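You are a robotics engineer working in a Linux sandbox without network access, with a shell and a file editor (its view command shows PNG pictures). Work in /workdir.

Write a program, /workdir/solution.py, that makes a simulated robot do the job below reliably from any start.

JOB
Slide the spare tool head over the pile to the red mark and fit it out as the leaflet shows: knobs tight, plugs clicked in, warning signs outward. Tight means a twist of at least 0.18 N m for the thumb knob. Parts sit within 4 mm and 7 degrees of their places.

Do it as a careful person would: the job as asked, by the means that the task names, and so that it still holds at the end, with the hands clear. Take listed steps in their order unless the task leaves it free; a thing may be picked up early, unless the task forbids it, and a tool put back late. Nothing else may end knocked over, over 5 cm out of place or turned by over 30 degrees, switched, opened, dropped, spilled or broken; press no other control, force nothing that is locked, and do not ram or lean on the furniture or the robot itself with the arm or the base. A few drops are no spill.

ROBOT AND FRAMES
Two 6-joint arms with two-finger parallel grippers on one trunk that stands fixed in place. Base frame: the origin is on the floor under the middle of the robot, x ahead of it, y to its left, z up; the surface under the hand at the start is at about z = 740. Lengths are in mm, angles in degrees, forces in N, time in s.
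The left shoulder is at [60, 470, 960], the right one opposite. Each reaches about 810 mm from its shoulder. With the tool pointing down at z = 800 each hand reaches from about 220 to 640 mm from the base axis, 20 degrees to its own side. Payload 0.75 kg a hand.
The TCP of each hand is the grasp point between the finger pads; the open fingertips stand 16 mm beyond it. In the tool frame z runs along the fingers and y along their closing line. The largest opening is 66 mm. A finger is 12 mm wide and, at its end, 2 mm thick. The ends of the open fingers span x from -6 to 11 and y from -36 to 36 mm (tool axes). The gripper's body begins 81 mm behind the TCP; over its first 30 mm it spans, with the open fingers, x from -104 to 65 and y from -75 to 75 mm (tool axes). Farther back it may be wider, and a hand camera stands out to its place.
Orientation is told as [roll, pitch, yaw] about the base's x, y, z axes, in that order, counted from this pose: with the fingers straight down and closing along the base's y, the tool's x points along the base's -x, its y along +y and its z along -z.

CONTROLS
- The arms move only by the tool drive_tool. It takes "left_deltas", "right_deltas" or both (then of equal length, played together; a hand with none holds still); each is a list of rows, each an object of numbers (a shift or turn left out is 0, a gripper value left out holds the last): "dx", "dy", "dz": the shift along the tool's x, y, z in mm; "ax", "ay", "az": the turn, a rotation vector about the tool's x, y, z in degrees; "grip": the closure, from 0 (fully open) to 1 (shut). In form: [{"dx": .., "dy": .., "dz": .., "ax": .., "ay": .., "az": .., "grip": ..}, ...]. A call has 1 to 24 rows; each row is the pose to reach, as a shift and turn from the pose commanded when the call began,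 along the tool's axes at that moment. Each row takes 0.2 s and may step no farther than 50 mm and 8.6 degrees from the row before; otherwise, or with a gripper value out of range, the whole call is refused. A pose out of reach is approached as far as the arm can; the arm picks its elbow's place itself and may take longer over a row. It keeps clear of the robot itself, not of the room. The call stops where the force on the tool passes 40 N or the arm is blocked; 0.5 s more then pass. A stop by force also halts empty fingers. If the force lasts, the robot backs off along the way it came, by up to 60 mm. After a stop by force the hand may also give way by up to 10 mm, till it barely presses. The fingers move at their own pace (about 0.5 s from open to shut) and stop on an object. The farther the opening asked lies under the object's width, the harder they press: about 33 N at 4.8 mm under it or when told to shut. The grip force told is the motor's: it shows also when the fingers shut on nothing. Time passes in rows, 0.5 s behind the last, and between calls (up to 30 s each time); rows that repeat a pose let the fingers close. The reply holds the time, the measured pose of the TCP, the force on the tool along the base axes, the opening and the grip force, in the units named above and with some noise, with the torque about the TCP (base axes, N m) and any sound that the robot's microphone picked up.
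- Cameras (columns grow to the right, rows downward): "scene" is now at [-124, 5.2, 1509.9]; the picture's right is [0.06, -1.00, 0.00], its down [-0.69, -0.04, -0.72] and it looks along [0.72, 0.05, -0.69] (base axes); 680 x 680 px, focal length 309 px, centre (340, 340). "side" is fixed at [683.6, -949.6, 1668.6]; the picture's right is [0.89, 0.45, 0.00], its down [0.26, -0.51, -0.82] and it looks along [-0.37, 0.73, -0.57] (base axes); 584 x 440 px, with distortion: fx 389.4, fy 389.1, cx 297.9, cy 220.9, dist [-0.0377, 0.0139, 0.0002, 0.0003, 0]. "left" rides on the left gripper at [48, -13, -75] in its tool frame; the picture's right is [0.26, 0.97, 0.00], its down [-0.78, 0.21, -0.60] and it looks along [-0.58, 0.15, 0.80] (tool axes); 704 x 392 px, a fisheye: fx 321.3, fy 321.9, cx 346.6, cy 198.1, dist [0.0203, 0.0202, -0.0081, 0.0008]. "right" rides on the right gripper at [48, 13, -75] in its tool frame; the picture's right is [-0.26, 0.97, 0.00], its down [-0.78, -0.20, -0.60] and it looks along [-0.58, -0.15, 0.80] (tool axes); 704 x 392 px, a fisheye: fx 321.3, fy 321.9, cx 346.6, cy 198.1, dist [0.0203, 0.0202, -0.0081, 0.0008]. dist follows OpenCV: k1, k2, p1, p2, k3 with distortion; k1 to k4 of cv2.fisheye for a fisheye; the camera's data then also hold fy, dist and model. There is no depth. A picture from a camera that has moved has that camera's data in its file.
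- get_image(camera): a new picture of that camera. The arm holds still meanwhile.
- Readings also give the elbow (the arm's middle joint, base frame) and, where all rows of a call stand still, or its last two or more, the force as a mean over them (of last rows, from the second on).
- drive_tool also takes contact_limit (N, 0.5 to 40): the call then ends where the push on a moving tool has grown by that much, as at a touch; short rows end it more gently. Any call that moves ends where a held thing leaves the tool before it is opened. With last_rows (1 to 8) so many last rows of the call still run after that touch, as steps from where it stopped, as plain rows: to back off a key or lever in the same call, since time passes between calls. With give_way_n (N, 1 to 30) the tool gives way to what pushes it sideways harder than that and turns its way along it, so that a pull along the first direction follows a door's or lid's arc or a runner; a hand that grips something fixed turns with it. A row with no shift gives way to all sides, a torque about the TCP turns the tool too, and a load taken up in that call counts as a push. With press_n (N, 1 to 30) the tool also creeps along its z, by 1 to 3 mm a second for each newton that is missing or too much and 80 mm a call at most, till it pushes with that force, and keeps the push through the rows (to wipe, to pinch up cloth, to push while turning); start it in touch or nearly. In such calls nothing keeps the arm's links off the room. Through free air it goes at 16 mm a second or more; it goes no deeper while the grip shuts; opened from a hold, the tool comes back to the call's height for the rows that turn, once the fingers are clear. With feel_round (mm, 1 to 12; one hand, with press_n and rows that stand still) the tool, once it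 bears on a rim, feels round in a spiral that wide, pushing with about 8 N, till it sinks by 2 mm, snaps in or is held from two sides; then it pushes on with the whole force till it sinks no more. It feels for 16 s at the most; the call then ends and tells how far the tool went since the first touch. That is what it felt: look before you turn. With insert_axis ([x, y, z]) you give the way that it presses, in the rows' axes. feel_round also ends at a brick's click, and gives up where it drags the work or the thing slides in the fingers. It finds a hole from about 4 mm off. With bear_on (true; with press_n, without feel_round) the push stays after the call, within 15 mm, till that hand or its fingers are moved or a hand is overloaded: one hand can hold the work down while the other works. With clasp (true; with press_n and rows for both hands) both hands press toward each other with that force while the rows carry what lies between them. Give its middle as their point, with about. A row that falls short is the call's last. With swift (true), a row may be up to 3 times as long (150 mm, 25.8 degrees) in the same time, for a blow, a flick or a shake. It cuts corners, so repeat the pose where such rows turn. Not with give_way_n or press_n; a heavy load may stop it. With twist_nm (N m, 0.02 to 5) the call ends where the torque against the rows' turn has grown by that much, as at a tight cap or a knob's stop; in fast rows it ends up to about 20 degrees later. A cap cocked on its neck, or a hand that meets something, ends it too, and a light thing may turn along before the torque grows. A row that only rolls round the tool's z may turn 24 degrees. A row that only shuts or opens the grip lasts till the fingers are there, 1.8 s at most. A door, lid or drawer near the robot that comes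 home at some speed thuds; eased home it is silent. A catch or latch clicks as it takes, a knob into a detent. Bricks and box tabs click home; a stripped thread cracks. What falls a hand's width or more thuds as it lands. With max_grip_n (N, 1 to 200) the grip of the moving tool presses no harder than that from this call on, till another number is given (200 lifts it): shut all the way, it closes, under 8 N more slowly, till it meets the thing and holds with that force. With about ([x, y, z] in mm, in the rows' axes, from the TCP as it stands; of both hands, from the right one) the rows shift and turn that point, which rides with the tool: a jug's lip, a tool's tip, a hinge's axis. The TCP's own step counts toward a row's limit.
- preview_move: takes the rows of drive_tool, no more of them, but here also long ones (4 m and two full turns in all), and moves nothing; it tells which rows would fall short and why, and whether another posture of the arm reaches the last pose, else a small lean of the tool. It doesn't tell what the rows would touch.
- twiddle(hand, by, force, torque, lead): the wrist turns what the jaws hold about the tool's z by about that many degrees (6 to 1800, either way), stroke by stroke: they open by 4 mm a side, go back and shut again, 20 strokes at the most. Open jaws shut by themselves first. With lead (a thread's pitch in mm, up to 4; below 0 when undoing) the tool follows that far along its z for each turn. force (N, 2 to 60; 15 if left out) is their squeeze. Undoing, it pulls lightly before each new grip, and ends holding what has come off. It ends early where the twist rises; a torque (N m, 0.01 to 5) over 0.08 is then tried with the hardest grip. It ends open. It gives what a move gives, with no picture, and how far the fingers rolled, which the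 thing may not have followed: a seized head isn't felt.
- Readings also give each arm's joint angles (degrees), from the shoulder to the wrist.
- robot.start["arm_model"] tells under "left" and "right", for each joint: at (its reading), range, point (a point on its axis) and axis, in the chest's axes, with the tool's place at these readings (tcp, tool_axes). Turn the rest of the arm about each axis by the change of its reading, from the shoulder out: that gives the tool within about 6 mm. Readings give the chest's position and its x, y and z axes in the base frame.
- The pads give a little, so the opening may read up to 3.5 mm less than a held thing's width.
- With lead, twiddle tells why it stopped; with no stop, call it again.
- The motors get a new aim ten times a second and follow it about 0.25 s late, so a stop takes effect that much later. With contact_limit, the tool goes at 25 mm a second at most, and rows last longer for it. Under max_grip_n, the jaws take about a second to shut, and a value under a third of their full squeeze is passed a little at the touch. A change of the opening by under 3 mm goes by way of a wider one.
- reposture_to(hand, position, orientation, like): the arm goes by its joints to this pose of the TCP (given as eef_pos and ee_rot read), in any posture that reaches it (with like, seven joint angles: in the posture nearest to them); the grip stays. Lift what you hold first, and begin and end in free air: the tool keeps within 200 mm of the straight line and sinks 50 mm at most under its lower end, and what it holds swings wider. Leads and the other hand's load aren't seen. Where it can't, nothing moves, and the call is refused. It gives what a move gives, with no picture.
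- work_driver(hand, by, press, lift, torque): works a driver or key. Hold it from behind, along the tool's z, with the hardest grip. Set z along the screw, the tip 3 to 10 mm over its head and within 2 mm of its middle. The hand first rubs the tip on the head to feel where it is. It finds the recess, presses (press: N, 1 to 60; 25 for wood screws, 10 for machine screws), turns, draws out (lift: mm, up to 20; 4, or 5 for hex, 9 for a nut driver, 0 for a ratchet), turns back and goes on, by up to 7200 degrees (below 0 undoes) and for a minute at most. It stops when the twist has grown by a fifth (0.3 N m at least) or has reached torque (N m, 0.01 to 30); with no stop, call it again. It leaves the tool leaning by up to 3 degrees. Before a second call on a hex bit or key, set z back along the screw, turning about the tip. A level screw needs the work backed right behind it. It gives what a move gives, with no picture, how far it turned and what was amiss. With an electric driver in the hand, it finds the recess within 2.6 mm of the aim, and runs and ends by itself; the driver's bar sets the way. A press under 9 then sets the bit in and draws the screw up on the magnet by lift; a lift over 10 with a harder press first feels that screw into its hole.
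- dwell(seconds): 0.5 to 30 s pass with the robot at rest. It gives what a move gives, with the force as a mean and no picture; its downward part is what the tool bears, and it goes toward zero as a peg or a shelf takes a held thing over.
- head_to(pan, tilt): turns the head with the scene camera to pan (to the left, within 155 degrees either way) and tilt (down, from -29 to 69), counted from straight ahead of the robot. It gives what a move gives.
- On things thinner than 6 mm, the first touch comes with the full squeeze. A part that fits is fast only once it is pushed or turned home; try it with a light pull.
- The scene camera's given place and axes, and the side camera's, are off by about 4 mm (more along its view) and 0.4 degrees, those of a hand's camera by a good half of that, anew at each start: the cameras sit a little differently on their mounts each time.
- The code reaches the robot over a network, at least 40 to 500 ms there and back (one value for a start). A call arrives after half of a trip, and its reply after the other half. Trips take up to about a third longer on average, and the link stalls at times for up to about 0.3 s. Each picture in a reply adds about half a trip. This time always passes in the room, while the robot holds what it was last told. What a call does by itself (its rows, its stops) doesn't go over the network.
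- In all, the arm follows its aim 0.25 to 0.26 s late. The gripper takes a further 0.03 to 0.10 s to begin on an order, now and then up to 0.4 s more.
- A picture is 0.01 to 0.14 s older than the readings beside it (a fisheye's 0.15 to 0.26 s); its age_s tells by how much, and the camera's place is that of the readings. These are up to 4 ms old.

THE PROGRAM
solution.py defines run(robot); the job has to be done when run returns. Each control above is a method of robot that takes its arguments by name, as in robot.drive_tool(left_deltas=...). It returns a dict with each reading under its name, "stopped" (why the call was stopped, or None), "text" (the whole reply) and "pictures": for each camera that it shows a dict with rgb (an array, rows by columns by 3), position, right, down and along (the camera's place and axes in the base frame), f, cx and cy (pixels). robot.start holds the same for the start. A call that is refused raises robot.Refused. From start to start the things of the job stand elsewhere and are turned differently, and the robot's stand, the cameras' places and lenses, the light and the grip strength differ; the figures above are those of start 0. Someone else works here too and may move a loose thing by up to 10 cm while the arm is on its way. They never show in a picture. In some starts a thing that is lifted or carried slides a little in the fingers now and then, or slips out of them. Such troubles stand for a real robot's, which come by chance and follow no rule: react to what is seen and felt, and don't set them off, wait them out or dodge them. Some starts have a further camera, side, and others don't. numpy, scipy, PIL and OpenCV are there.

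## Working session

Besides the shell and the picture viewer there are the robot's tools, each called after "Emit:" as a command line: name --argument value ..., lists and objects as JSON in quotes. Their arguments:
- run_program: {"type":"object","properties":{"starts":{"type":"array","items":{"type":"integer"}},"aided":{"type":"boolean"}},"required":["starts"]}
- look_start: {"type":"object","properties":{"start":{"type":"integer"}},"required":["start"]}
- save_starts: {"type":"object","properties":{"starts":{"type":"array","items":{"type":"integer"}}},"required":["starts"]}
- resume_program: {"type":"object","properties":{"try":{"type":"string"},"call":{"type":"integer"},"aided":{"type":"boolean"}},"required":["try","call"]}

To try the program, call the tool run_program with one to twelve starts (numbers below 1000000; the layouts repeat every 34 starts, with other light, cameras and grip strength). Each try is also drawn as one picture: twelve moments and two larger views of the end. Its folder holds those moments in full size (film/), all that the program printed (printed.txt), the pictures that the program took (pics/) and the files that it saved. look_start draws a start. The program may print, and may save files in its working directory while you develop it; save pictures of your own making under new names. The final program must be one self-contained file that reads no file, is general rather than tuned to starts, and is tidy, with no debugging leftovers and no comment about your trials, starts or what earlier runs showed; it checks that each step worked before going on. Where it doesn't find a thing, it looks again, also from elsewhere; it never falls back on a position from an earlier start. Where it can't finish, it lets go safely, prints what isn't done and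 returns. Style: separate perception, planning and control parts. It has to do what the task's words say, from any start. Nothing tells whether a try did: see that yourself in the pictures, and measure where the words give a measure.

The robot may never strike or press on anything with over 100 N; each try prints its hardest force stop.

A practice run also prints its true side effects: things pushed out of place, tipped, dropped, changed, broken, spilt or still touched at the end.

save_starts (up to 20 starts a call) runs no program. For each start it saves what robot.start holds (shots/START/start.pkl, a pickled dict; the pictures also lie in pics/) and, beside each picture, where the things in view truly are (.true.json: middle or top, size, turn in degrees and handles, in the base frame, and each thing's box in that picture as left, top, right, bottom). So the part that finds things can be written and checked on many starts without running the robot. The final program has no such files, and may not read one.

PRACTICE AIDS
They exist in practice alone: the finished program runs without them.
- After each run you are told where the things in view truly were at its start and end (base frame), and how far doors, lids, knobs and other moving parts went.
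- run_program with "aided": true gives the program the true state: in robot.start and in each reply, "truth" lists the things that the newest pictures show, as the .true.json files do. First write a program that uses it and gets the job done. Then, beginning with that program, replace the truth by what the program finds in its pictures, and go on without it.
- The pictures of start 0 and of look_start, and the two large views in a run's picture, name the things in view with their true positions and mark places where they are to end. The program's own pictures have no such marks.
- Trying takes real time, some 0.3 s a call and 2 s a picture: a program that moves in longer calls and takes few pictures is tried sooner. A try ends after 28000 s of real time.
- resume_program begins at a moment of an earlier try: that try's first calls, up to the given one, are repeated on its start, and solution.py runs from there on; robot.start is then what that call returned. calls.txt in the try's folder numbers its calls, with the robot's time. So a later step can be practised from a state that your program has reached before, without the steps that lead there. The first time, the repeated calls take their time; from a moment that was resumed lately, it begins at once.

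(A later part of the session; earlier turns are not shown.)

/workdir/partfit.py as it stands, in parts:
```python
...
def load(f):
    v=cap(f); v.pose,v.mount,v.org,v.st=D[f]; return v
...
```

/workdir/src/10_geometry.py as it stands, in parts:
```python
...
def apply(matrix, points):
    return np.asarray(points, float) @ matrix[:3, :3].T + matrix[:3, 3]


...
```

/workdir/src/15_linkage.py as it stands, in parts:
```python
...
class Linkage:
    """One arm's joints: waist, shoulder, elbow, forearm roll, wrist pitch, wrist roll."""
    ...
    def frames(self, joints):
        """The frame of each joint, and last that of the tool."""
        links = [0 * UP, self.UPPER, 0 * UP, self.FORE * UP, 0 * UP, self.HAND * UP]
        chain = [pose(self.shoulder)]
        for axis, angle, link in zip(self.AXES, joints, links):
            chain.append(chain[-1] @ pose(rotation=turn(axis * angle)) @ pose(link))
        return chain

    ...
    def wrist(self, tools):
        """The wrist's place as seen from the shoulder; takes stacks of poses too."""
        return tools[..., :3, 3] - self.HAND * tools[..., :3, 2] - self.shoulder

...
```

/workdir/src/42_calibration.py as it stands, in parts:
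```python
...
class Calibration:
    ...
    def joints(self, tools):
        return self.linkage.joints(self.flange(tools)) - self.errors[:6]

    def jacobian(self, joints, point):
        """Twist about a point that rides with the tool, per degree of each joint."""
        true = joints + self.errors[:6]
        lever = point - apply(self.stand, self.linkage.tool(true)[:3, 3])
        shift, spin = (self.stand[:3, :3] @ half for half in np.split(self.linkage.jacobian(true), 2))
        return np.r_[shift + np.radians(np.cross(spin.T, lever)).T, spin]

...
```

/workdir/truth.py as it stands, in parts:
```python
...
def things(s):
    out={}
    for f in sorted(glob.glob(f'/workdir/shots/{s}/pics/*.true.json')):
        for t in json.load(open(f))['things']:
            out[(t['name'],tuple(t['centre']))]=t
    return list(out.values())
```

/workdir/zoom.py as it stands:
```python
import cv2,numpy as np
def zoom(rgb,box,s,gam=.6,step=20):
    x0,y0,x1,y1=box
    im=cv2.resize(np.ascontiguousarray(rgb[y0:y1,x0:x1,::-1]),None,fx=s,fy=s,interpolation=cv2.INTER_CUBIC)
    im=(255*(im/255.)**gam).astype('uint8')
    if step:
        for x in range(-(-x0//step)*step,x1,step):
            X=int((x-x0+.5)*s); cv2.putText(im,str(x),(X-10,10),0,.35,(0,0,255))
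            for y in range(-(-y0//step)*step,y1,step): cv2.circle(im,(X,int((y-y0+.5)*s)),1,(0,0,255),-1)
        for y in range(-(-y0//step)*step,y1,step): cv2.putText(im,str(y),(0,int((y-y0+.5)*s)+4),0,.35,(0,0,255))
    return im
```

```bash
cd /workdir && cat xarm.py dev.py t3.py build.py mont.py truth.py lay.py; cat solution.py; grep -v '^left_\|^$' runs/010_start10/printed.txt | head -50
```

```text
"logging arm for data collection"
import sys,os,pickle,time
import build; build.load(globals())
np.set_printoptions(suppress=True,precision=2,linewidth=170)
LOG=[]
class XArm:
    def __init__(s,robot,side):
        s.r=robot; s.n=side; s.L=Linkage((60,470 if side=='left' else -470,960)); s.last=robot.start; s.cmd=s.tool.copy()
        P=robot.start['pictures'][side]; s.mount=inverse(s.tool)@View(P).read_pose
    @property
    def tool(s): return pose(s.last[s.n+'_eef_pos'],Rotation.from_euler('xyz',s.last[s.n+'_ee_rot'],degrees=True).as_matrix()@DOWNWARD)
    def drive(s,poses,grip=None,tag='',**kw):
        for i in range(0,len(poses),24):
            part=poses[i:i+24]; rows=[]
            for p in part:
                d=inverse(s.cmd)@p; rows.append(dict(zip(('dx','dy','dz','ax','ay','az'),map(float,np.r_[d[:3,3],turn_vector(d)]))))
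                if grip is not None: rows[-1]['grip']=float(grip)
            before=(s.cmd,s.tool)
            s.last=s.r.drive_tool(**{s.n+'_deltas':rows},**kw); s.cmd=part[-1]
            LOG.append(dict(side=s.n,tag=tag,before=before,rows=part,tool=s.tool,t=s.last['time_s'],F=np.r_[s.last[s.n+'_wrist_force'],s.last[s.n+'_moment']],stopped=s.last['stopped'],text=s.last['text']))
            if s.last['stopped'] or 'out of reach' in s.last['text']:
                print('STOP',tag,s.last['stopped'],s.last['text'][:300]); s.cmd=s.tool; return False
        return True
    def line(s,a,b,step=40):
        qa,qb=s.L.joints(a),s.L.joints(b); n=1
        while True:
            ps=[s.L.tool(qa+(qb-qa)*i/n) for i in range(n+1)]
            if all(norm(w[:3])<step and norm(w[3:])<8.2 for w in map(twist_between,ps,ps[1:])): return ps[1:]
            n+=1
    def go(s,T,safe=None,hold=1,**kw):
        way=[s.cmd]
        if safe: way+=[s.L.pulled_in(shifted(p,UP*max(0,safe-p[2,3])),8) for p in(s.cmd,T)]
        way.append(T)
        return s.drive(sum([s.line(a,b) for a,b in zip(way,way[1:]) if norm(twist_between(a,b))>1e-6],[])+[T]*hold,**kw)
    def pic(s,tag,cam=None):
        r=s.r.get_image(camera=cam or s.n); P=r['pictures'][cam or s.n]
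        os.makedirs('cap',exist_ok=True)
        pickle.dump(dict(pic=P,state={k:v for k,v in s.last.items() if k!='pictures'},truth=r.get('truth'),side=s.n,cmd=s.cmd),open(f'cap/{tag}.pkl','wb'))
        return r
    def look(s,target,R,dist,mix=.5):
        c=s.mount[:3,3]; d=unit(s.mount[:3,2]*(1-mix)-unit(c)*mix)
        return pose(np.array(target)-R@(c+d*dist),R)
    def az(s,p): return heading(np.array(p)-s.L.shoulder)
def low(T):
    pts=[[0,y,16] for y in(-36,36)]+[[x,y,z] for x in(-25,25) for y in(-75,75) for z in(-81,-115)]+[[65,0,-70],[-104,0,-105]]
    return apply(T,pts)[:,2].min()
def savelog(): pickle.dump(LOG,open('log.pkl','wb'))
import build,pickle,os,sys,time,glob,json
build.load(globals())
from zoom import zoom
from mont import mont
np.set_printoptions(suppress=True,precision=2,linewidth=170)
R0=np.diag([-1.,1,-1])
def cap(f):
    d=pickle.load(open(f,'rb')); v=View(d['pic']); v.state=d['state']; v.side=d['side']; v.truth=d.get('truth'); v.width=v.state[v.side+'_width']
    v.rtool=pose(v.state[v.side+'_eef_pos'],Rotation.from_euler('xyz',v.state[v.side+'_ee_rot'],degrees=True).as_matrix()@R0)
    v.mount=inverse(v.rtool)@v.read_pose; v.name=os.path.basename(f)[:-4]
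    return v
def overlay(v,sets,box=(0,0,704,392),s=2,gam=.7,flip=True,step=0):
    box=[int(b) for b in box]; box=[max(box[0],0),max(box[1],0),min(box[2],704),min(box[3],392)]
    im=zoom(v.rgb,box,s,gam,step)
    for P,c in zip(sets,[(0,255,0),(255,0,255),(0,0,255),(255,255,0),(0,255,255)]*9):
        for u in (v.project(P) if P.shape[-1]==3 else P): cv2.circle(im,tuple(((u-box[:2]+.5)*s*16-8).astype(int)),int(12 if s<3 else 16 if s<5 else 28),c,-1,cv2.LINE_AA,4)
    return np.ascontiguousarray(im[::-1,::-1]) if flip else im
def around(v,P,m=15):
    u=v.project(P); return (*(u.min(0)-m),*(u.max(0)+m))
def sheet(ims,dst='v/a.png',cols=2): mont(ims,dst,cols,1,1)
from dev import *
import io
def calibrate(run,side,org,files=None,verbose=False,slid=0):
    fs=files or sorted(glob.glob(f'runs/{run}/cap/*.pkl'),key=os.path.getmtime); V=[v for v in map(cap,fs) if v.side==side]
    L=Linkage((60,470 if side=='left' else -470,960)); M=V[0].mount; C=Calibration(L,M); C.start_from(pose(-np.array(org,float)))
    C.covariance[6,6]=C.covariance[7,7]=25;C.covariance[11,11]=.3
    th=[(HEAD,pose((0,-slid,0))),(FRAME,np.eye(4)),(RACKS,np.eye(4))]
    ms=[]
    for v in V[:12]:
        v.mount=M; m,s=fit_mount(v); ms.append(np.r_[twist_between(M,m),s])
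    ms=np.array(ms); C.seen_mount=nudged(M,np.median(ms,0)[:6],M[:3,3])
    if verbose: print(run,side,'mount',np.median(ms,0),ms.std(0))
    for v in V:
        v.joints=L.joints(v.read_pose@inverse(M)); v.mount=C.seen_mount; v.pose=p0=C.camera(v.joints); D=C.doubt(v.joints); t=time.time()
        f=fit_camera(v,th,[],D); v.fit=f
        if f: C.learn(v.joints,v.pose,f.covariance)
        if verbose>1: print(v.name,np.sqrt(np.diag(D)),twist_between(p0,v.pose),f and (round(f.support,2),f.count),round(time.time()-t,2))
    for v in V:
        if not v.fit or v.fit.spread[:3].max()>1: v.pose=C.camera(v.joints)
    if verbose: print(C.errors, 'tool vs flange',twist_between(np.eye(4),C.mount@inverse(C.seen_mount)))
    return C,V
if __name__=='__main__':
    ims=[]
    for st in(9,2,17):
        for side in('left','right'):
            C,V=calibrate(f'007_start{st}',side,(490,20,740),verbose=2 if (st,side)==(9,'right') else 1)
            ims.append(overlay(V[10],[visible_edges(V[10],V[10].fingers())[0]],s=1.15))
    sheet(ims)
import glob,sys
def source(): return ''.join(open(f).read() for f in sorted(glob.glob('/workdir/src/*.py')))
def load(g):
    for f in sorted(glob.glob('/workdir/src/*.py')): exec(compile(open(f).read(),f,'exec'),g)
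if __name__=='__main__':
    s=source()
    for f in sys.argv[1:]: s+='\n'+open(f).read()
    open('/workdir/solution.py','w').write(s.rstrip('\n')+'\n'); print(len(s.split('\n')),'lines')
import pickle,sys,cv2,numpy as np
def mont(files,dst,cols=2,s=1.0,gam=0.75,box=None):
    ims=[]
    for f in files:
        im=f if not isinstance(f,str) else pickle.load(open(f,'rb'))['pic']['rgb'][::-1,::-1,::-1] if f.endswith('pkl') else cv2.imread(f)
        if box: im=im[box[1]:box[3],box[0]:box[2]]
        im=(255*(im/255.)**gam).astype('uint8')
        if s!=1: im=cv2.resize(im,None,fx=s,fy=s,interpolation=cv2.INTER_CUBIC if s>1 else cv2.INTER_AREA)
        im=np.ascontiguousarray(im)
        if isinstance(f,str): cv2.putText(im,f.split('/')[-1][:-4],(5,18),0,0.6,(0,255,0),1)
        ims.append(im)
    h=max(i.shape[0] for i in ims); w=max(i.shape[1] for i in ims)
    ims=[cv2.copyMakeBorder(i,0,h-i.shape[0],0,w-i.shape[1],0) for i in ims]
    while len(ims)%cols: ims.append(np.zeros_like(ims[0]))
    cv2.imwrite(dst,np.vstack([np.hstack(ims[i:i+cols]) for i in range(0,len(ims),cols)]))
if __name__=='__main__':
    mont(sys.argv[4:],sys.argv[1],int(sys.argv[2]),float(sys.argv[3]))
import json,glob
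def things(s):
    out={}
    for f in sorted(glob.glob(f'/workdir/shots/{s}/pics/*.true.json')):
        for t in json.load(open(f))['things']:
            out[(t['name'],tuple(t['centre']))]=t
    return list(out.values())
from truth import *
ab={'forwarding sucker':'fs','lifting sucker':'ls','blower nozzle':'bn','vacuum valve':'vv','sheet separator':'ss','thumb knob':'tk','rear guide':'rg','sucker guard':'sg','spare tool head':'H'}
if __name__=='__main__':
  for s in range(20):
    T=things(s); 
    h=[t for t in T if t['name']=='spare tool head']
    print(s,'H',h[0]['centre'] if h else None,' '.join(f"{ab.get(t['name'],t['name'])}({t['centre'][0]:.0f},{t['centre'][1]:.0f}"+(f",z{t['centre'][2]:.0f}" if t['name'] in('blower nozzle','vacuum valve') and t['centre'][2] not in(763,761) else '')+")" for t in sorted(T,key=lambda t:t['name']) if t['name'] not in('spare tool head','rear guide','sucker guard')))
import sys; sys.path.insert(0,'/workdir')
from xarm import *
def run(robot):
    rng=np.random.default_rng(1); a=XArm(robot,'left'); b=XArm(robot,'right'); L=a.L; R=[]
    b.go(pose((330,-480,1060),leaning(0,10)))
    T=pose((380,150,1000),leaning(-45,10))
    a.last=robot.reposture_to(hand='left',position=T[:3,3].tolist(),orientation=Rotation.from_matrix(T[:3,:3]@DOWNWARD).as_euler('xyz',degrees=True).tolist(),like=a.last['left_joint angles']); a.cmd=T
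    while len(R)<260:
        p=vec(rng.uniform(230,380),rng.uniform(-200,650),rng.choice([760,775,800,830,870,950])); P=pose(p,leaning(a.az(p)+rng.uniform(-50,50),rng.uniform(-20,60)))
        if not L.reaches(P): continue
        rows=[]
        for Q in(pose((p[0],p[1],1000),P[:3,:3]) if L.reaches(pose((p[0],p[1],1000),P[:3,:3])) else T,P):
            d=inverse(T)@Q; rows.append(dict(zip(('dx','dy','dz','ax','ay','az'),map(float,np.r_[d[:3,3],turn_vector(d)]))))
        r=robot.preview_move(left_deltas=rows); R.append((P,r['text']))
    pickle.dump(R,open('prev.pkl','wb'))
    # stiffness: push the shut fingers on the table
    out=[]
    for az,t in((-20,0),(-20,40)):
        P=pose((340,420,770),leaning(az,t)); a.go(shifted(P,(0,0,200)),grip=1); a.go(P)
        for dz in list(range(-10,-56,-9)):
            a.drive([shifted(P,(0,0,dz))]*4); out.append((az,t,dz,a.cmd,a.tool,a.last['left_wrist_force'],a.last['left_moment'],a.last['text']))
        a.go(shifted(P,(0,0,200)))
    pickle.dump(out,open('stiff.pkl','wb'))
STOP  stopped in row 2 (left hand): the force on the tool passed its limit at 63 N (the readings are from after the stop); the commanded pose is now the measured one time_s: 94.7
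right_eef_pos:
STOP  stopped in row 3 (left hand): the force on the tool passed its limit at 58 N (the readings are from after the stop); the commanded pose is now the measured one time_s: 95.9
STOP  stopped in row 2 (left hand): the force on the tool passed its limit at 67 N (the readings are from after the stop); the commanded pose is now the measured one time_s: 97.1
right_eef_pos
STOP  stopped in row 2 (left hand): the force on the tool passed its limit at 62 N (the readings are from after the stop); the commanded pose is now the measured one time_s: 98.3
right_eef_pos: [
STOP  None time_s: 105.8
left hand ou
STOP  None time_s: 106.8
left hand o
STOP  None time_s: 107.9
left hand
STOP  None time_s: 108.9
left han
STOP  None time_s: 109.9
left hand o
STOP  None time_s: 111.0
left hand ou
Traceback (most recent call last):
  File "solution.py", line 21, in run
    a.drive([shifted(P,(0,0,dz))]*4); out.append((az,t,dz,a.cmd,a.tool,a.last['left_wrist_force'],a.last['left_moment'],a.last['text']))
    ~~~~~~~^^^^^^^^^^^^^^^^^^^^^^^^^
  File "/workdir/xarm.py", line 19, in drive
    s.last=s.r.drive_tool(**{s.n+'_deltas':rows},**kw); s.cmd=part[-1]
           ~~~~~~~~~~~~~~^^^^^^^^^^^^^^^^^^^^^^^^^^^^^
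Refused: row 1 steps farther than a row can; nothing moved
```

View /workdir/runs/010_start10/film.png

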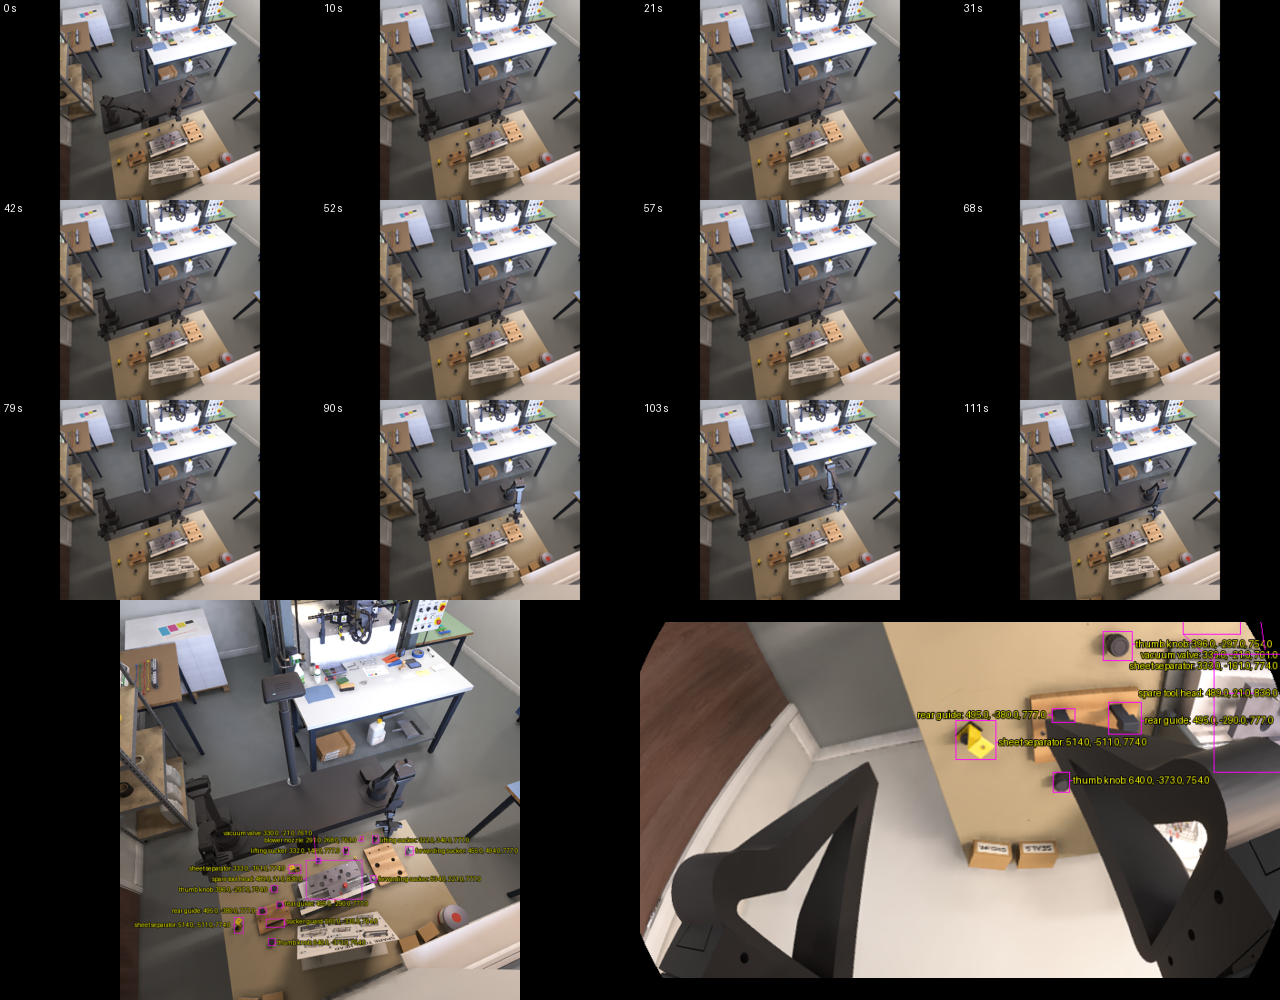

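```bash
cd /workdir && tail -22 runs/010_start10/calls.txt | cut -c1-200; grep -A7 'STOP' runs/010_start10/printed.txt | head -60 | cut -c1-150; python - <<'E'
from dev import *
R=pickle.load(open('runs/010_start10/prev.pkl','rb'))
import collections,re
c=collections.Counter(re.sub(r'[-\d.]+','#',t)[:260] for P,t in R)
for k,v in c.most_common(12): print(v,repr(k))
E
```

```text
257 83.9 s preview_move
258 84.2 s preview_move
259 84.5 s preview_move
260 84.8 s preview_move
261 85.1 s preview_move
262 85.5 s preview_move
263 88.1 s drive_tool
264 90.3 s drive_tool
265 91.9 s drive_tool
266 93.5 s drive_tool
267 94.7 s drive_tool
268 95.9 s drive_tool
269 97.1 s drive_tool
270 98.3 s drive_tool
271 100.5 s drive_tool
272 102.7 s drive_tool
273 105.8 s drive_tool
274 106.8 s drive_tool
275 107.9 s drive_tool
276 108.9 s drive_tool
277 109.9 s drive_tool
278 111.0 s drive_tool
STOP  stopped in row 2 (left hand): the force on the tool passed its limit at 63 N (the readings are from after the stop); the commanded pose is now t
left_eef_pos: [338.3, 421.1, 756.6]
left_ee_rot: [0.1, 0.0, -20.0]
left_wrist_force: [-6.3, 3.1, -0.2]
left_moment: [-0.06, -0.33, -0.1]
left_width: 0.0
left_finger_force: 0.2
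left_joint angles: [10.0, 18.4, 0.0, 135.6, -0.3, 26.0, -9.7]
--
STOP  stopped in row 3 (left hand): the force on the tool passed its limit at 58 N (the readings are from after the stop); the commanded pose is now t
left_eef_pos: [337.6, 421.5, 756.7]
left_ee_rot: [0.1, 0.0, -20.1]
left_wrist_force: [-7.5, 1.3, 1.2]
left_mean force: [-23.45, 5.76, 51.39]
left_moment: [-0.08, -0.32, 0.01]
left_width: 0.0
left_finger_force: 0.1
--
STOP  stopped in row 2 (left hand): the force on the tool passed its limit at 67 N (the readings are from after the stop); the commanded pose is now t
left_eef_pos: [337.3, 421.8, 756.7]
left_ee_rot: [0.1, -0.1, -20.2]
left_wrist_force: [-7.6, 0.8, 0.8]
left_moment: [-0.02, -0.35, -0.05]
left_width: 0.0
left_finger_force: 0.0
left_joint angles: [9.9, 18.2, 0.0, 136.0, -0.2, 25.7, -10.1]
--
STOP  stopped in row 2 (left hand): the force on the tool passed its limit at 62 N (the readings are from after the stop); the commanded pose is now t
left_eef_pos: [337.3, 422.0, 756.5]
left_ee_rot: [0.0, -0.1, -20.1]
left_wrist_force: [-1.6, -1.7, 4.6]
left_moment: [0.08, 0.32, 0.03]
left_width: 0.0
left_finger_force: 0.0
left_joint angles: [9.8, 18.3, 0.0, 135.9, 0.0, 25.8, -10.3]
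--
STOP  None time_s: 105.8
left_eef_pos: [349.2, 411.6, 781.3]
left_ee_rot: [-2.6, -42.0, -18.9]
left_wrist_force: [6.0, 0.9, 7.6]
left_moment: [0.05, 0.36, 0.01]
left_width: 0.0
left_finger_force: 0.0
left_joint angles: [2.3, 17.2, 0.0, 158.9, 157.8, 38.4, -175.0]
--
STOP  None time_s: 106.8
left_eef_pos: [346.9, 412.8, 777.9]
left_ee_rot: [-2.9, -41.4, -18.6]
left_wrist_force: [1.5, -2.5, 6.2]
left_moment: [0.01, 0.07, 0.13]
left_width: 0.0
left_finger_force: 0.1
left_joint angles: [1.9, 17.9, 0.0, 158.9, 157.5, 38.4, -174.9]
--
STOP  None time_s: 107.9
left_eef_pos: [345.9, 414.6, 775.6]
left_ee_rot: [-3.2, -41.1, -18.2]
left_wrist_force: [0.6, -1.4, 6.1]
left_moment: [-0.15, -0.09, 0.16]
left_width: 0.0
251 'every row is in reach'
8 "left hand would fall short: row # (row #: the arm would meet the robot's body; short by # mm and # degrees; no clear posture reaches the last pose from here; it does with the tool turned by [#, #, #] degrees about the base axes)"
1 "left hand would fall short: row # (row #: the arm would meet the robot's body; short by # mm and # degrees; another posture of the arm reaches the last pose)"
```

```bash
cd /workdir && python - <<'E'
from dev import *
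R=pickle.load(open('runs/010_start10/prev.pkl','rb'))
L=Linkage((60,470,960))
rows=[]
for P,t in R:
    q=L.joints(P); fr=L.frames(q); pts=apply(P,PALM_SKIN)
    m=pts[pts[:,2]<1000]
    rows.append((t!='every row is in reach',P[:3,3],q,L.wrist(P)+L.shoulder,m[:,0].min() if len(m) else 999,t[:110]))
for r in rows:
    if r[0]: print(*r[1:])
print()
ok=[r for r in rows if not r[0]]
for r in sorted(ok,key=lambda r:r[3][0])[:12]: print(*r[1:5])
print(max(r[2][2] for r in ok))
E
python - <<'E'
import pickle
s=pickle.load(open('/workdir/shots/0/start.pkl','rb'))
for j in s['arm_model']['left']['joints'] if isinstance(s['arm_model']['left'],dict) and 'joints' in s['arm_model']['left'] else [s['arm_model']['left']]: print(j)
E
python lay.py
```

```text
[ 258.7  -130.68  775.  ] [ -81.76   54.42   73.09   71.52   35.73 -101.39] [134.04 -41.54 903.04] 93.89493917720534 left hand would fall short: row 2 (row 2: the arm would meet the robot's body; short by 60.0 mm and 0.0 degree
[242.28 -16.01 760.  ] [-68.36  39.87  92.16  -5.42  31.25  13.84] [230.07  41.28 950.91] 157.01209096889806 left hand would fall short: row 2 (row 2: the arm would meet the robot's body; short by 42.0 mm and 0.0 degree
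[244.15 572.02 830.  ] [ 69.49  -1.75 168.87 -94.3   43.37 161.94] [101.23 580.23 969.23] 76.44517667619036 left hand would fall short: row 2 (row 2: the arm would meet the robot's body; short by 16.0 mm and 0.0 degree
[294.6   36.97 760.  ] [ -75.55   39.81  106.37   80.9    37.17 -128.16] [161.09  77.67 902.82] 127.33110287257614 left hand would fall short: row 2 (row 2: the arm would meet the robot's body; short by 4.0 mm and 0.0 degrees
[ 255.21 -136.24  800.  ] [-82.22  52.32  71.3   65.41  37.82 -94.97] [130.92 -49.11 929.77] 90.74197187315107 left hand would fall short: row 2 (row 2: the arm would meet the robot's body; short by 35.0 mm and 0.0 degree
[235.85 -86.42 760.  ] [-72.29  67.05  34.93  -0.51  80.77 -10.32] [240.44 -95.01 959.46] 159.79301009221228 left hand would fall short: row 2 (row 2: the arm would meet the robot's body; short by 17.0 mm and 1.0 degree
[268.02  -6.72 775.  ] [ -82.35   43.63   99.11   82.16   46.17 -130.76] [117.52  41.78 896.97] 86.42259223543059 left hand would fall short: row 2 (row 2: the arm would meet the robot's body; short by 65.0 mm and 0.0 degree
[ 252.09 -143.68  830.  ] [ -78.47   44.88   82.63   86.94   19.17 -101.42] [158.42 -12.25 947.61] 114.76632170022637 left hand would fall short: row 2 (row 2: the arm would meet the robot's body; short by 7.0 mm and 0.0 degrees
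[232.65 -62.22 800.  ] [-70.08  47.83  65.6   -6.29  60.56  44.57] [243.29 -35.69 997.64] 158.1429736497593 left hand would fall short: row 2 (row 2: the arm would meet the robot's body; short by 5.0 mm and 0.0 degrees

[234.13 440.49 950.  ] [ 31.21 -60.67 162.87 -42.22  59.37  74.12] [ 112.23  501.65 1095.87] 118.09759634063964
[230.83 234.79 870.  ] [ -69.72  -10.39  152.04   69.13   24.96 -102.69] [ 126.21  290.78 1030.62] 94.96023631649564
[284.19 521.7  870.  ] [ 49.95 -14.6  168.95 -94.27  44.01 146.39] [132.27 555.99 995.  ] 103.69610464774189
[243.76 -21.5  870.  ] [ -78.13   23.71  110.91   89.02   23.23 -110.48] [140.01  89.2  999.85] 96.43763724315804
[273.14 465.35 870.  ] [ 50.36  -2.53 163.54 -74.4   60.32 158.06] [152.08 581.16 978.68] 111.66166600769722
[269.6  407.04 800.  ] [ -53.18    9.39  160.7    85.63   40.78 -164.84] [155.76 342.09 950.67] 114.79421629451295
[278.1  192.77 870.  ] [ -65.69    0.17  143.79   88.82   25.08 -119.41] [ 157.74  253.64 1017.27] 118.44838123209308
[235.55 453.3  950.  ] [ 29.76 -43.49 152.7  -33.6   66.87  89.3 ] [ 164.47  529.74 1120.25] 147.05670068214818
[323.52 460.18 950.  ] [-18.56 -38.81 161.55  72.55  23.05 -88.54] [ 165.28  434.65 1069.11] 198.76353083897132
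[314.82 596.81 800.  ] [ 57.98  19.01 149.26 -90.05  48.18 164.44] [174.22 652.67 930.35] 139.8278485022993
[246.98 196.04 950.  ] [-61.07 -16.46 134.41  15.74  35.06 -29.31] [ 174.91  262.1  1124.13] 155.60158044565026
[289.02 440.96 950.  ] [-12.88 -43.22 153.67  11.09  36.26 -18.63] [ 176.38  443.4  1114.88] 178.354626071331
168.94606805648348
{'at': [51.78, 16.62, 0.0, 78.93, 0.04, 85.11, 51.7], 'range': [[-175.0, 175.0], [-104.0, 70.0], [0.0, 0.0], [2.0, 178.0], [-175.0, 175.0], [-105.0, 126.0], [-175.0, 175.0]], 'point': [[60.0, 470.0, -48.0], [60.0, 470.0, 0.0], [60.0, 470.0, 0.0], [148.4, 357.7, 270.4], [271.6, 201.4, 251.1], [333.2, 123.2, 241.4], [332.4, 124.1, 136.7]], 'axis': [[0.0, 0.0, -1.0], [0.7856, 0.6187, 0.0], [0.0, 0.0, 0.0], [0.7856, 0.6187, 0.0], [-0.6158, 0.7819, 0.0967], [0.7856, 0.6188, -0.0006], [0.0076, -0.0087, 0.9999]], 'slides': [False, False, False, False, False, False, False], 'tcp': [331.7, 124.9, 41.7], 'tool_axes': [[-1.0, 0.0006, 0.0068], [0.0006, 1.0, 0.0087], [-0.0068, 0.0087, -0.9999]]}
0 H [489.0, 121.0, 836.0] bn(340,171) bn(648,225) fs(457,593) fs(429,327) ls(757,316) ls(618,409) ss(640,-42) ss(332,-364) tk(672,-200) tk(322,-118) vv(353,83)
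1 H [539.0, -29.0, 836.0] bn(691,335) bn(335,101) fs(350,215) fs(627,178) ls(356,448) ls(740,158) ss(364,-24) ss(374,-178) tk(419,-272) tk(423,-454) vv(408,139)
2 H [489.0, 21.0, 836.0] bn(639,370) bn(346,505) fs(615,179) fs(638,244) ls(466,233) ls(350,179) ss(328,-16) ss(296,-174) tk(727,-327) tk(352,-73) vv(306,332)
3 H [489.0, 121.0, 836.0] bn(718,262) bn(662,303) fs(361,309) fs(300,419) leaflet(768,8) ls(617,461) ls(349,248) ss(550,-385) ss(615,-229) tk(375,-34) tk(336,-92) vv(289,121)
4 H [539.0, -29.0, 836.0] bn(376,122) bn(401,161) fs(659,39) fs(670,148) ls(325,169) ls(366,325) ss(422,-469) ss(450,-267) tk(516,-578) tk(379,-306) vv(450,179)
5 H [489.0, 71.0, 836.0] bn(353,314,z766) bn(308,0) fs(498,494) fs(345,112) ls(299,357) ls(418,281) ss(299,-279) ss(414,-366) tk(361,9) tk(342,-57) vv(695,489)
6 H [439.0, 21.0, 836.0] bn(303,-14) bn(310,-101) fs(666,248) fs(271,203) ls(517,438) ls(268,38) ss(432,-484) ss(641,-423) tk(313,-225) tk(579,-290) vv(522,226,z752)
7 H [539.0, 21.0, 836.0] bn(663,425) bn(441,96) fs(696,164) fs(388,65) ls(489,215) ls(655,328) ss(680,-130) ss(477,-479) tk(699,-195) tk(471,-272) vv(390,378)
8 H [489.0, -179.0, 836.0] bn(356,-70) bn(315,-275) fs(614,278) fs(298,-55) ls(406,293) ls(626,181) ss(335,-521) ss(330,-361) tk(569,-415) tk(654,-360) vv(345,-114)
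9 H [489.0, 21.0, 836.0] bn(353,117) bn(552,235) fs(351,36) fs(468,472) ls(349,322) ls(459,225) ss(377,-347) ss(641,-362) tk(340,-139) tk(327,-402) vv(294,272)
10 H [489.0, 21.0, 836.0] bn(291,268) bn(391,182) fs(534,221) fs(455,494) ls(322,340) ls(332,148) ss(514,-511) ss(333,-161) tk(640,-373) tk(396,-297) vv(330,-21)
11 H [589.0, 71.0, 836.0] bn(750,507) bn(730,169) fs(421,265) fs(622,498) ls(434,166) ls(739,266) ss(418,2) ss(452,-328) tk(474,-189) tk(545,-348) vv(587,263)
12 H [589.0, 71.0, 836.0] bn(450,524) bn(421,298) fs(713,109) fs(387,-25) ls(407,382) ls(532,486) ss(413,-278) tk(449,-440) tk(430,-110) vv(740,262)
13 H [489.0, -29.0, 836.0] bn(331,61) bn(352,102) fs(395,427) fs(351,156) ls(293,377) ls(555,176) ss(339,-30) ss(355,-292) tk(326,-423) tk(341,-549) vv(608,186)
14 H [489.0, 121.0, 836.0] bn(329,481) bn(619,245) fs(675,372) fs(291,427) ls(341,324) ls(376,599) ss(345,-55) ss(419,-232) tk(275,-98) tk(622,-208) vv(673,470)
15 H [489.0, -79.0, 836.0] bn(307,77) bn(385,386) fs(305,275) fs(313,-21) ls(628,290) ls(489,124) ss(347,-92) ss(605,-334) tk(353,-541) tk(333,-252) vv(319,117)
16 H [489.0, -29.0, 836.0] bn(388,99) bn(587,239,z766) fs(699,341) fs(418,463) ls(306,371) ls(302,207) ss(315,-2) ss(519,-271) tk(312,-227) tk(321,-300) vv(696,291)
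17 H [489.0, 21.0, 836.0] bn(353,362,z766) bn(356,85) fs(599,274) fs(383,5) ls(323,139) ls(377,204) ss(642,-274) ss(295,-420) tk(299,-274) tk(386,-365) vv(477,186,z771)
18 H [489.0, 21.0, 836.0] bn(316,48) bn(282,386) fs(708,284) fs(311,329) leaflet(725,-84) ls(418,214) ls(543,525) ss(356,-193) ss(323,-45) tk(396,-285) tk(312,-249) vv(293,155)
19 H [489.0, -79.0, 836.0] bn(591,368) bn(281,322) fs(501,128) fs(667,134) ls(335,-117) ls(291,129) ss(621,-290) ss(368,-393) tk(354,-267) tk(457,-606) vv(290,230)
```

```bash
cd /workdir && ls runs/*/log.pkl; python - <<'E'
from dev import *
X=[];Y=[];G=[]
for f in glob.glob('runs/*/log.pkl'):
    for e in pickle.load(open(f,'rb')):
        if e['stopped'] or 'reach' in e['text']: continue
        L=Linkage((60,470 if e['side']=='left' else -470,960))
        q=L.joints(e['tool']); aim=L.joints(e['rows'][-1]); J=L.jacobian(q)
        Jm=np.r_[J[:3]*57.3/1000,J[3:]]
        X.append(aim-q); Y.append(Jm.T@e['F']); G.append(-Jm[2])
X,Y,G=map(np.array,(X,Y,G)); print(len(X))
for j in range(6):
    A=np.c_[np.radians(X[:,j]),G[:,j],np.ones(len(X))]
    k=np.linalg.lstsq(A,Y[:,j],rcond=None)[0]; print(j,k,(A@k-Y[:,j]).std(),Y[:,j].std(),X[:,j].std())
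from plot import *
import inspect; print(open('plot.py').read()[:900])
E
```

```text
runs/007_start17/log.pkl
runs/007_start2/log.pkl
runs/007_start9/log.pkl
runs/008_start2/log.pkl
403
0 [-16.83   0.     0.02] 0.4356188662395518 0.44147801780808954 0.2441222162049189
1 [24.61  4.5  -1.5 ] 1.7329411413723812 1.797298817228187 1.0215279483903201
2 [-187.32   -2.61   -0.02] 3.526983200422037 4.047760689147572 0.612278173053093
3 [-0.72 -2.89  0.01] 0.13090805134017677 0.13682375736385993 0.46770998697913124
4 [73.71  1.49 -0.02] 2.774343767598266 2.806848707108262 0.3306651140560583
5 [-0.84  0.    0.  ] 0.02852863526186896 0.028962378848524793 0.34152548747987493
import cv2,numpy as np
def plot(series,w=520,h=260,title='',line=False):
    im=np.full((h,w,3),255,np.uint8); X=np.concatenate([s[0] for s in series]); Y=np.concatenate([s[1] for s in series])
    x0,x1,y0,y1=X.min(),X.max()+1e-9,Y.min(),Y.max()+1e-9
    P=lambda x,y:(int(45+(x-x0)/(x1-x0)*(w-55)),int(h-20-(y-y0)/(y1-y0)*(h-40)))
    if x0<0<x1: cv2.line(im,P(0,y0),P(0,y1),(200,200,200))
    if y0<0<y1: cv2.line(im,P(x0,0),P(x1,0),(200,200,200))
    for (x,y),c in zip(series,[(200,0,0),(0,0,220),(0,150,0),(0,0,0),(200,0,200),(0,160,160)]):
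        for i in range(len(x)):
            cv2.circle(im,P(x[i],y[i]),2,c,-1)
            if line and i: cv2.line(im,P(x[i-1],y[i-1]),P(x[i],y[i]),c)
    for t,p in((f'{y1:.2f}',(0,25)),(f'{y0:.2f}',(0,h-20)),(f'{x0:.2f}',(40,h-4)),(f'{x1:.2f}',(w-50,h-4)),(title,(w//3,12))): cv2.putText(im,t,p,0,.4,(0,0,0))
    return im
def grid(ims,cols,dst):
    
```

```bash
cd /workdir && python - <<'E'
import pickle
s=pickle.load(open('/workdir/shots/0/start.pkl','rb')); print(list(s)); print(list(s['pictures']['left']))
from truth import *
for t in things(5): print(t)
E
```

```text
['stopped', 'text', 'time_s', 'left_eef_pos', 'left_ee_rot', 'left_wrist_force', 'left_moment', 'left_width', 'left_finger_force', 'left_joint angles', 'left_elbow', 'right_eef_pos', 'right_ee_rot', 'right_wrist_force', 'right_moment', 'right_width', 'right_finger_force', 'right_joint angles', 'right_elbow', 'chest position', 'chest axes', 'head pan, tilt', 'pictures', 'arm_model']
['position', 'right', 'down', 'along', 'f', 'cx', 'cy', 'fy', 'dist', 'model', 'age_s', 'rgb']
{'name': 'lifting sucker', 'centre': [299.0, 357.0, 777.0], 'size': [28.0, 28.0, 74.0], 'yaw': 145.0, 'tilt': 0, 'foot_top_z': [740.0, 814.0]}
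{'name': 'forwarding sucker', 'centre': [498.0, 494.0, 777.0], 'size': [34.0, 34.0, 74.0], 'yaw': 68.0, 'tilt': 0, 'foot_top_z': [740.0, 814.0], 'box': [104, 253, 111, 262]}
{'name': 'sheet separator', 'centre': [299.0, -279.0, 774.0], 'size': [26.0, 58.0, 69.0], 'yaw': 179.0, 'tilt': 0, 'foot_top_z': [740.0, 809.0], 'box': [142, 203, 146, 211]}
{'name': 'rear guide', 'centre': [495.0, -240.0, 777.0], 'size': [26.0, 18.0, 74.0], 'yaw': -90.0, 'tilt': 0, 'foot_top_z': [740.0, 814.0]}
{'name': 'lifting sucker', 'centre': [418.0, 281.0, 777.0], 'size': [28.0, 28.0, 74.0], 'yaw': 129.0, 'tilt': 0, 'foot_top_z': [740.0, 814.0]}
{'name': 'forwarding sucker', 'centre': [345.0, 112.0, 777.0], 'size': [34.0, 34.0, 74.0], 'yaw': 133.0, 'tilt': 0, 'foot_top_z': [740.0, 814.0], 'box': [132, 224, 137, 233]}
{'name': 'sheet separator', 'centre': [414.0, -366.0, 774.0], 'size': [26.0, 58.0, 69.0], 'yaw': 106.0, 'tilt': 0, 'foot_top_z': [740.0, 809.0]}
{'name': 'rear guide', 'centre': [495.0, -330.0, 777.0], 'size': [26.0, 18.0, 74.0], 'yaw': -90.0, 'tilt': 0, 'foot_top_z': [740.0, 814.0]}
{'name': 'sucker guard', 'centre': [565.0, -285.0, 764.0], 'size': [90.0, 4.0, 48.0], 'yaw': -90.0, 'tilt': 0, 'foot_top_z': [740.0, 788.0]}
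{'name': 'blower nozzle', 'centre': [353.0, 314.0, 766.0], 'size': [16.0, 16.0, 46.0], 'yaw': -137.0, 'tilt': 7, 'foot_top_z': [742.0, 791.0]}
{'name': 'thumb knob', 'centre': [361.0, 9.0, 754.0], 'size': [30.0, 29.0, 28.0], 'yaw': 88.0, 'tilt': 0, 'foot_top_z': [740.0, 768.0], 'handles': [[361.0, 9.0, 762.0]]}
{'name': 'blower nozzle', 'centre': [308.0, 0.0, 763.0], 'size': [16.0, 16.0, 46.0], 'yaw': -47.0, 'tilt': 0, 'foot_top_z': [740.0, 787.0]}
{'name': 'thumb knob', 'centre': [342.0, -57.0, 754.0], 'size': [30.0, 29.0, 28.0], 'yaw': 171.0, 'tilt': 0, 'foot_top_z': [740.0, 768.0], 'handles': [[342.0, -57.0, 762.0]]}
{'name': 'vacuum valve', 'centre': [695.0, 489.0, 761.0], 'size': [24.0, 24.0, 42.0], 'yaw': 121.0, 'tilt': 0, 'foot_top_z': [740.0, 783.0]}
{'name': 'spare tool head', 'centre': [489.0, 71.0, 836.0], 'handles': [[536.0, 100.0, 878.0]], 'moves': 'slides', 'axis': [0.0, -1.0, 0.0], 'now': 0.0, 'shut_open': [0.0, 40.0], 'box': [105, 213, 127, 233]}
```

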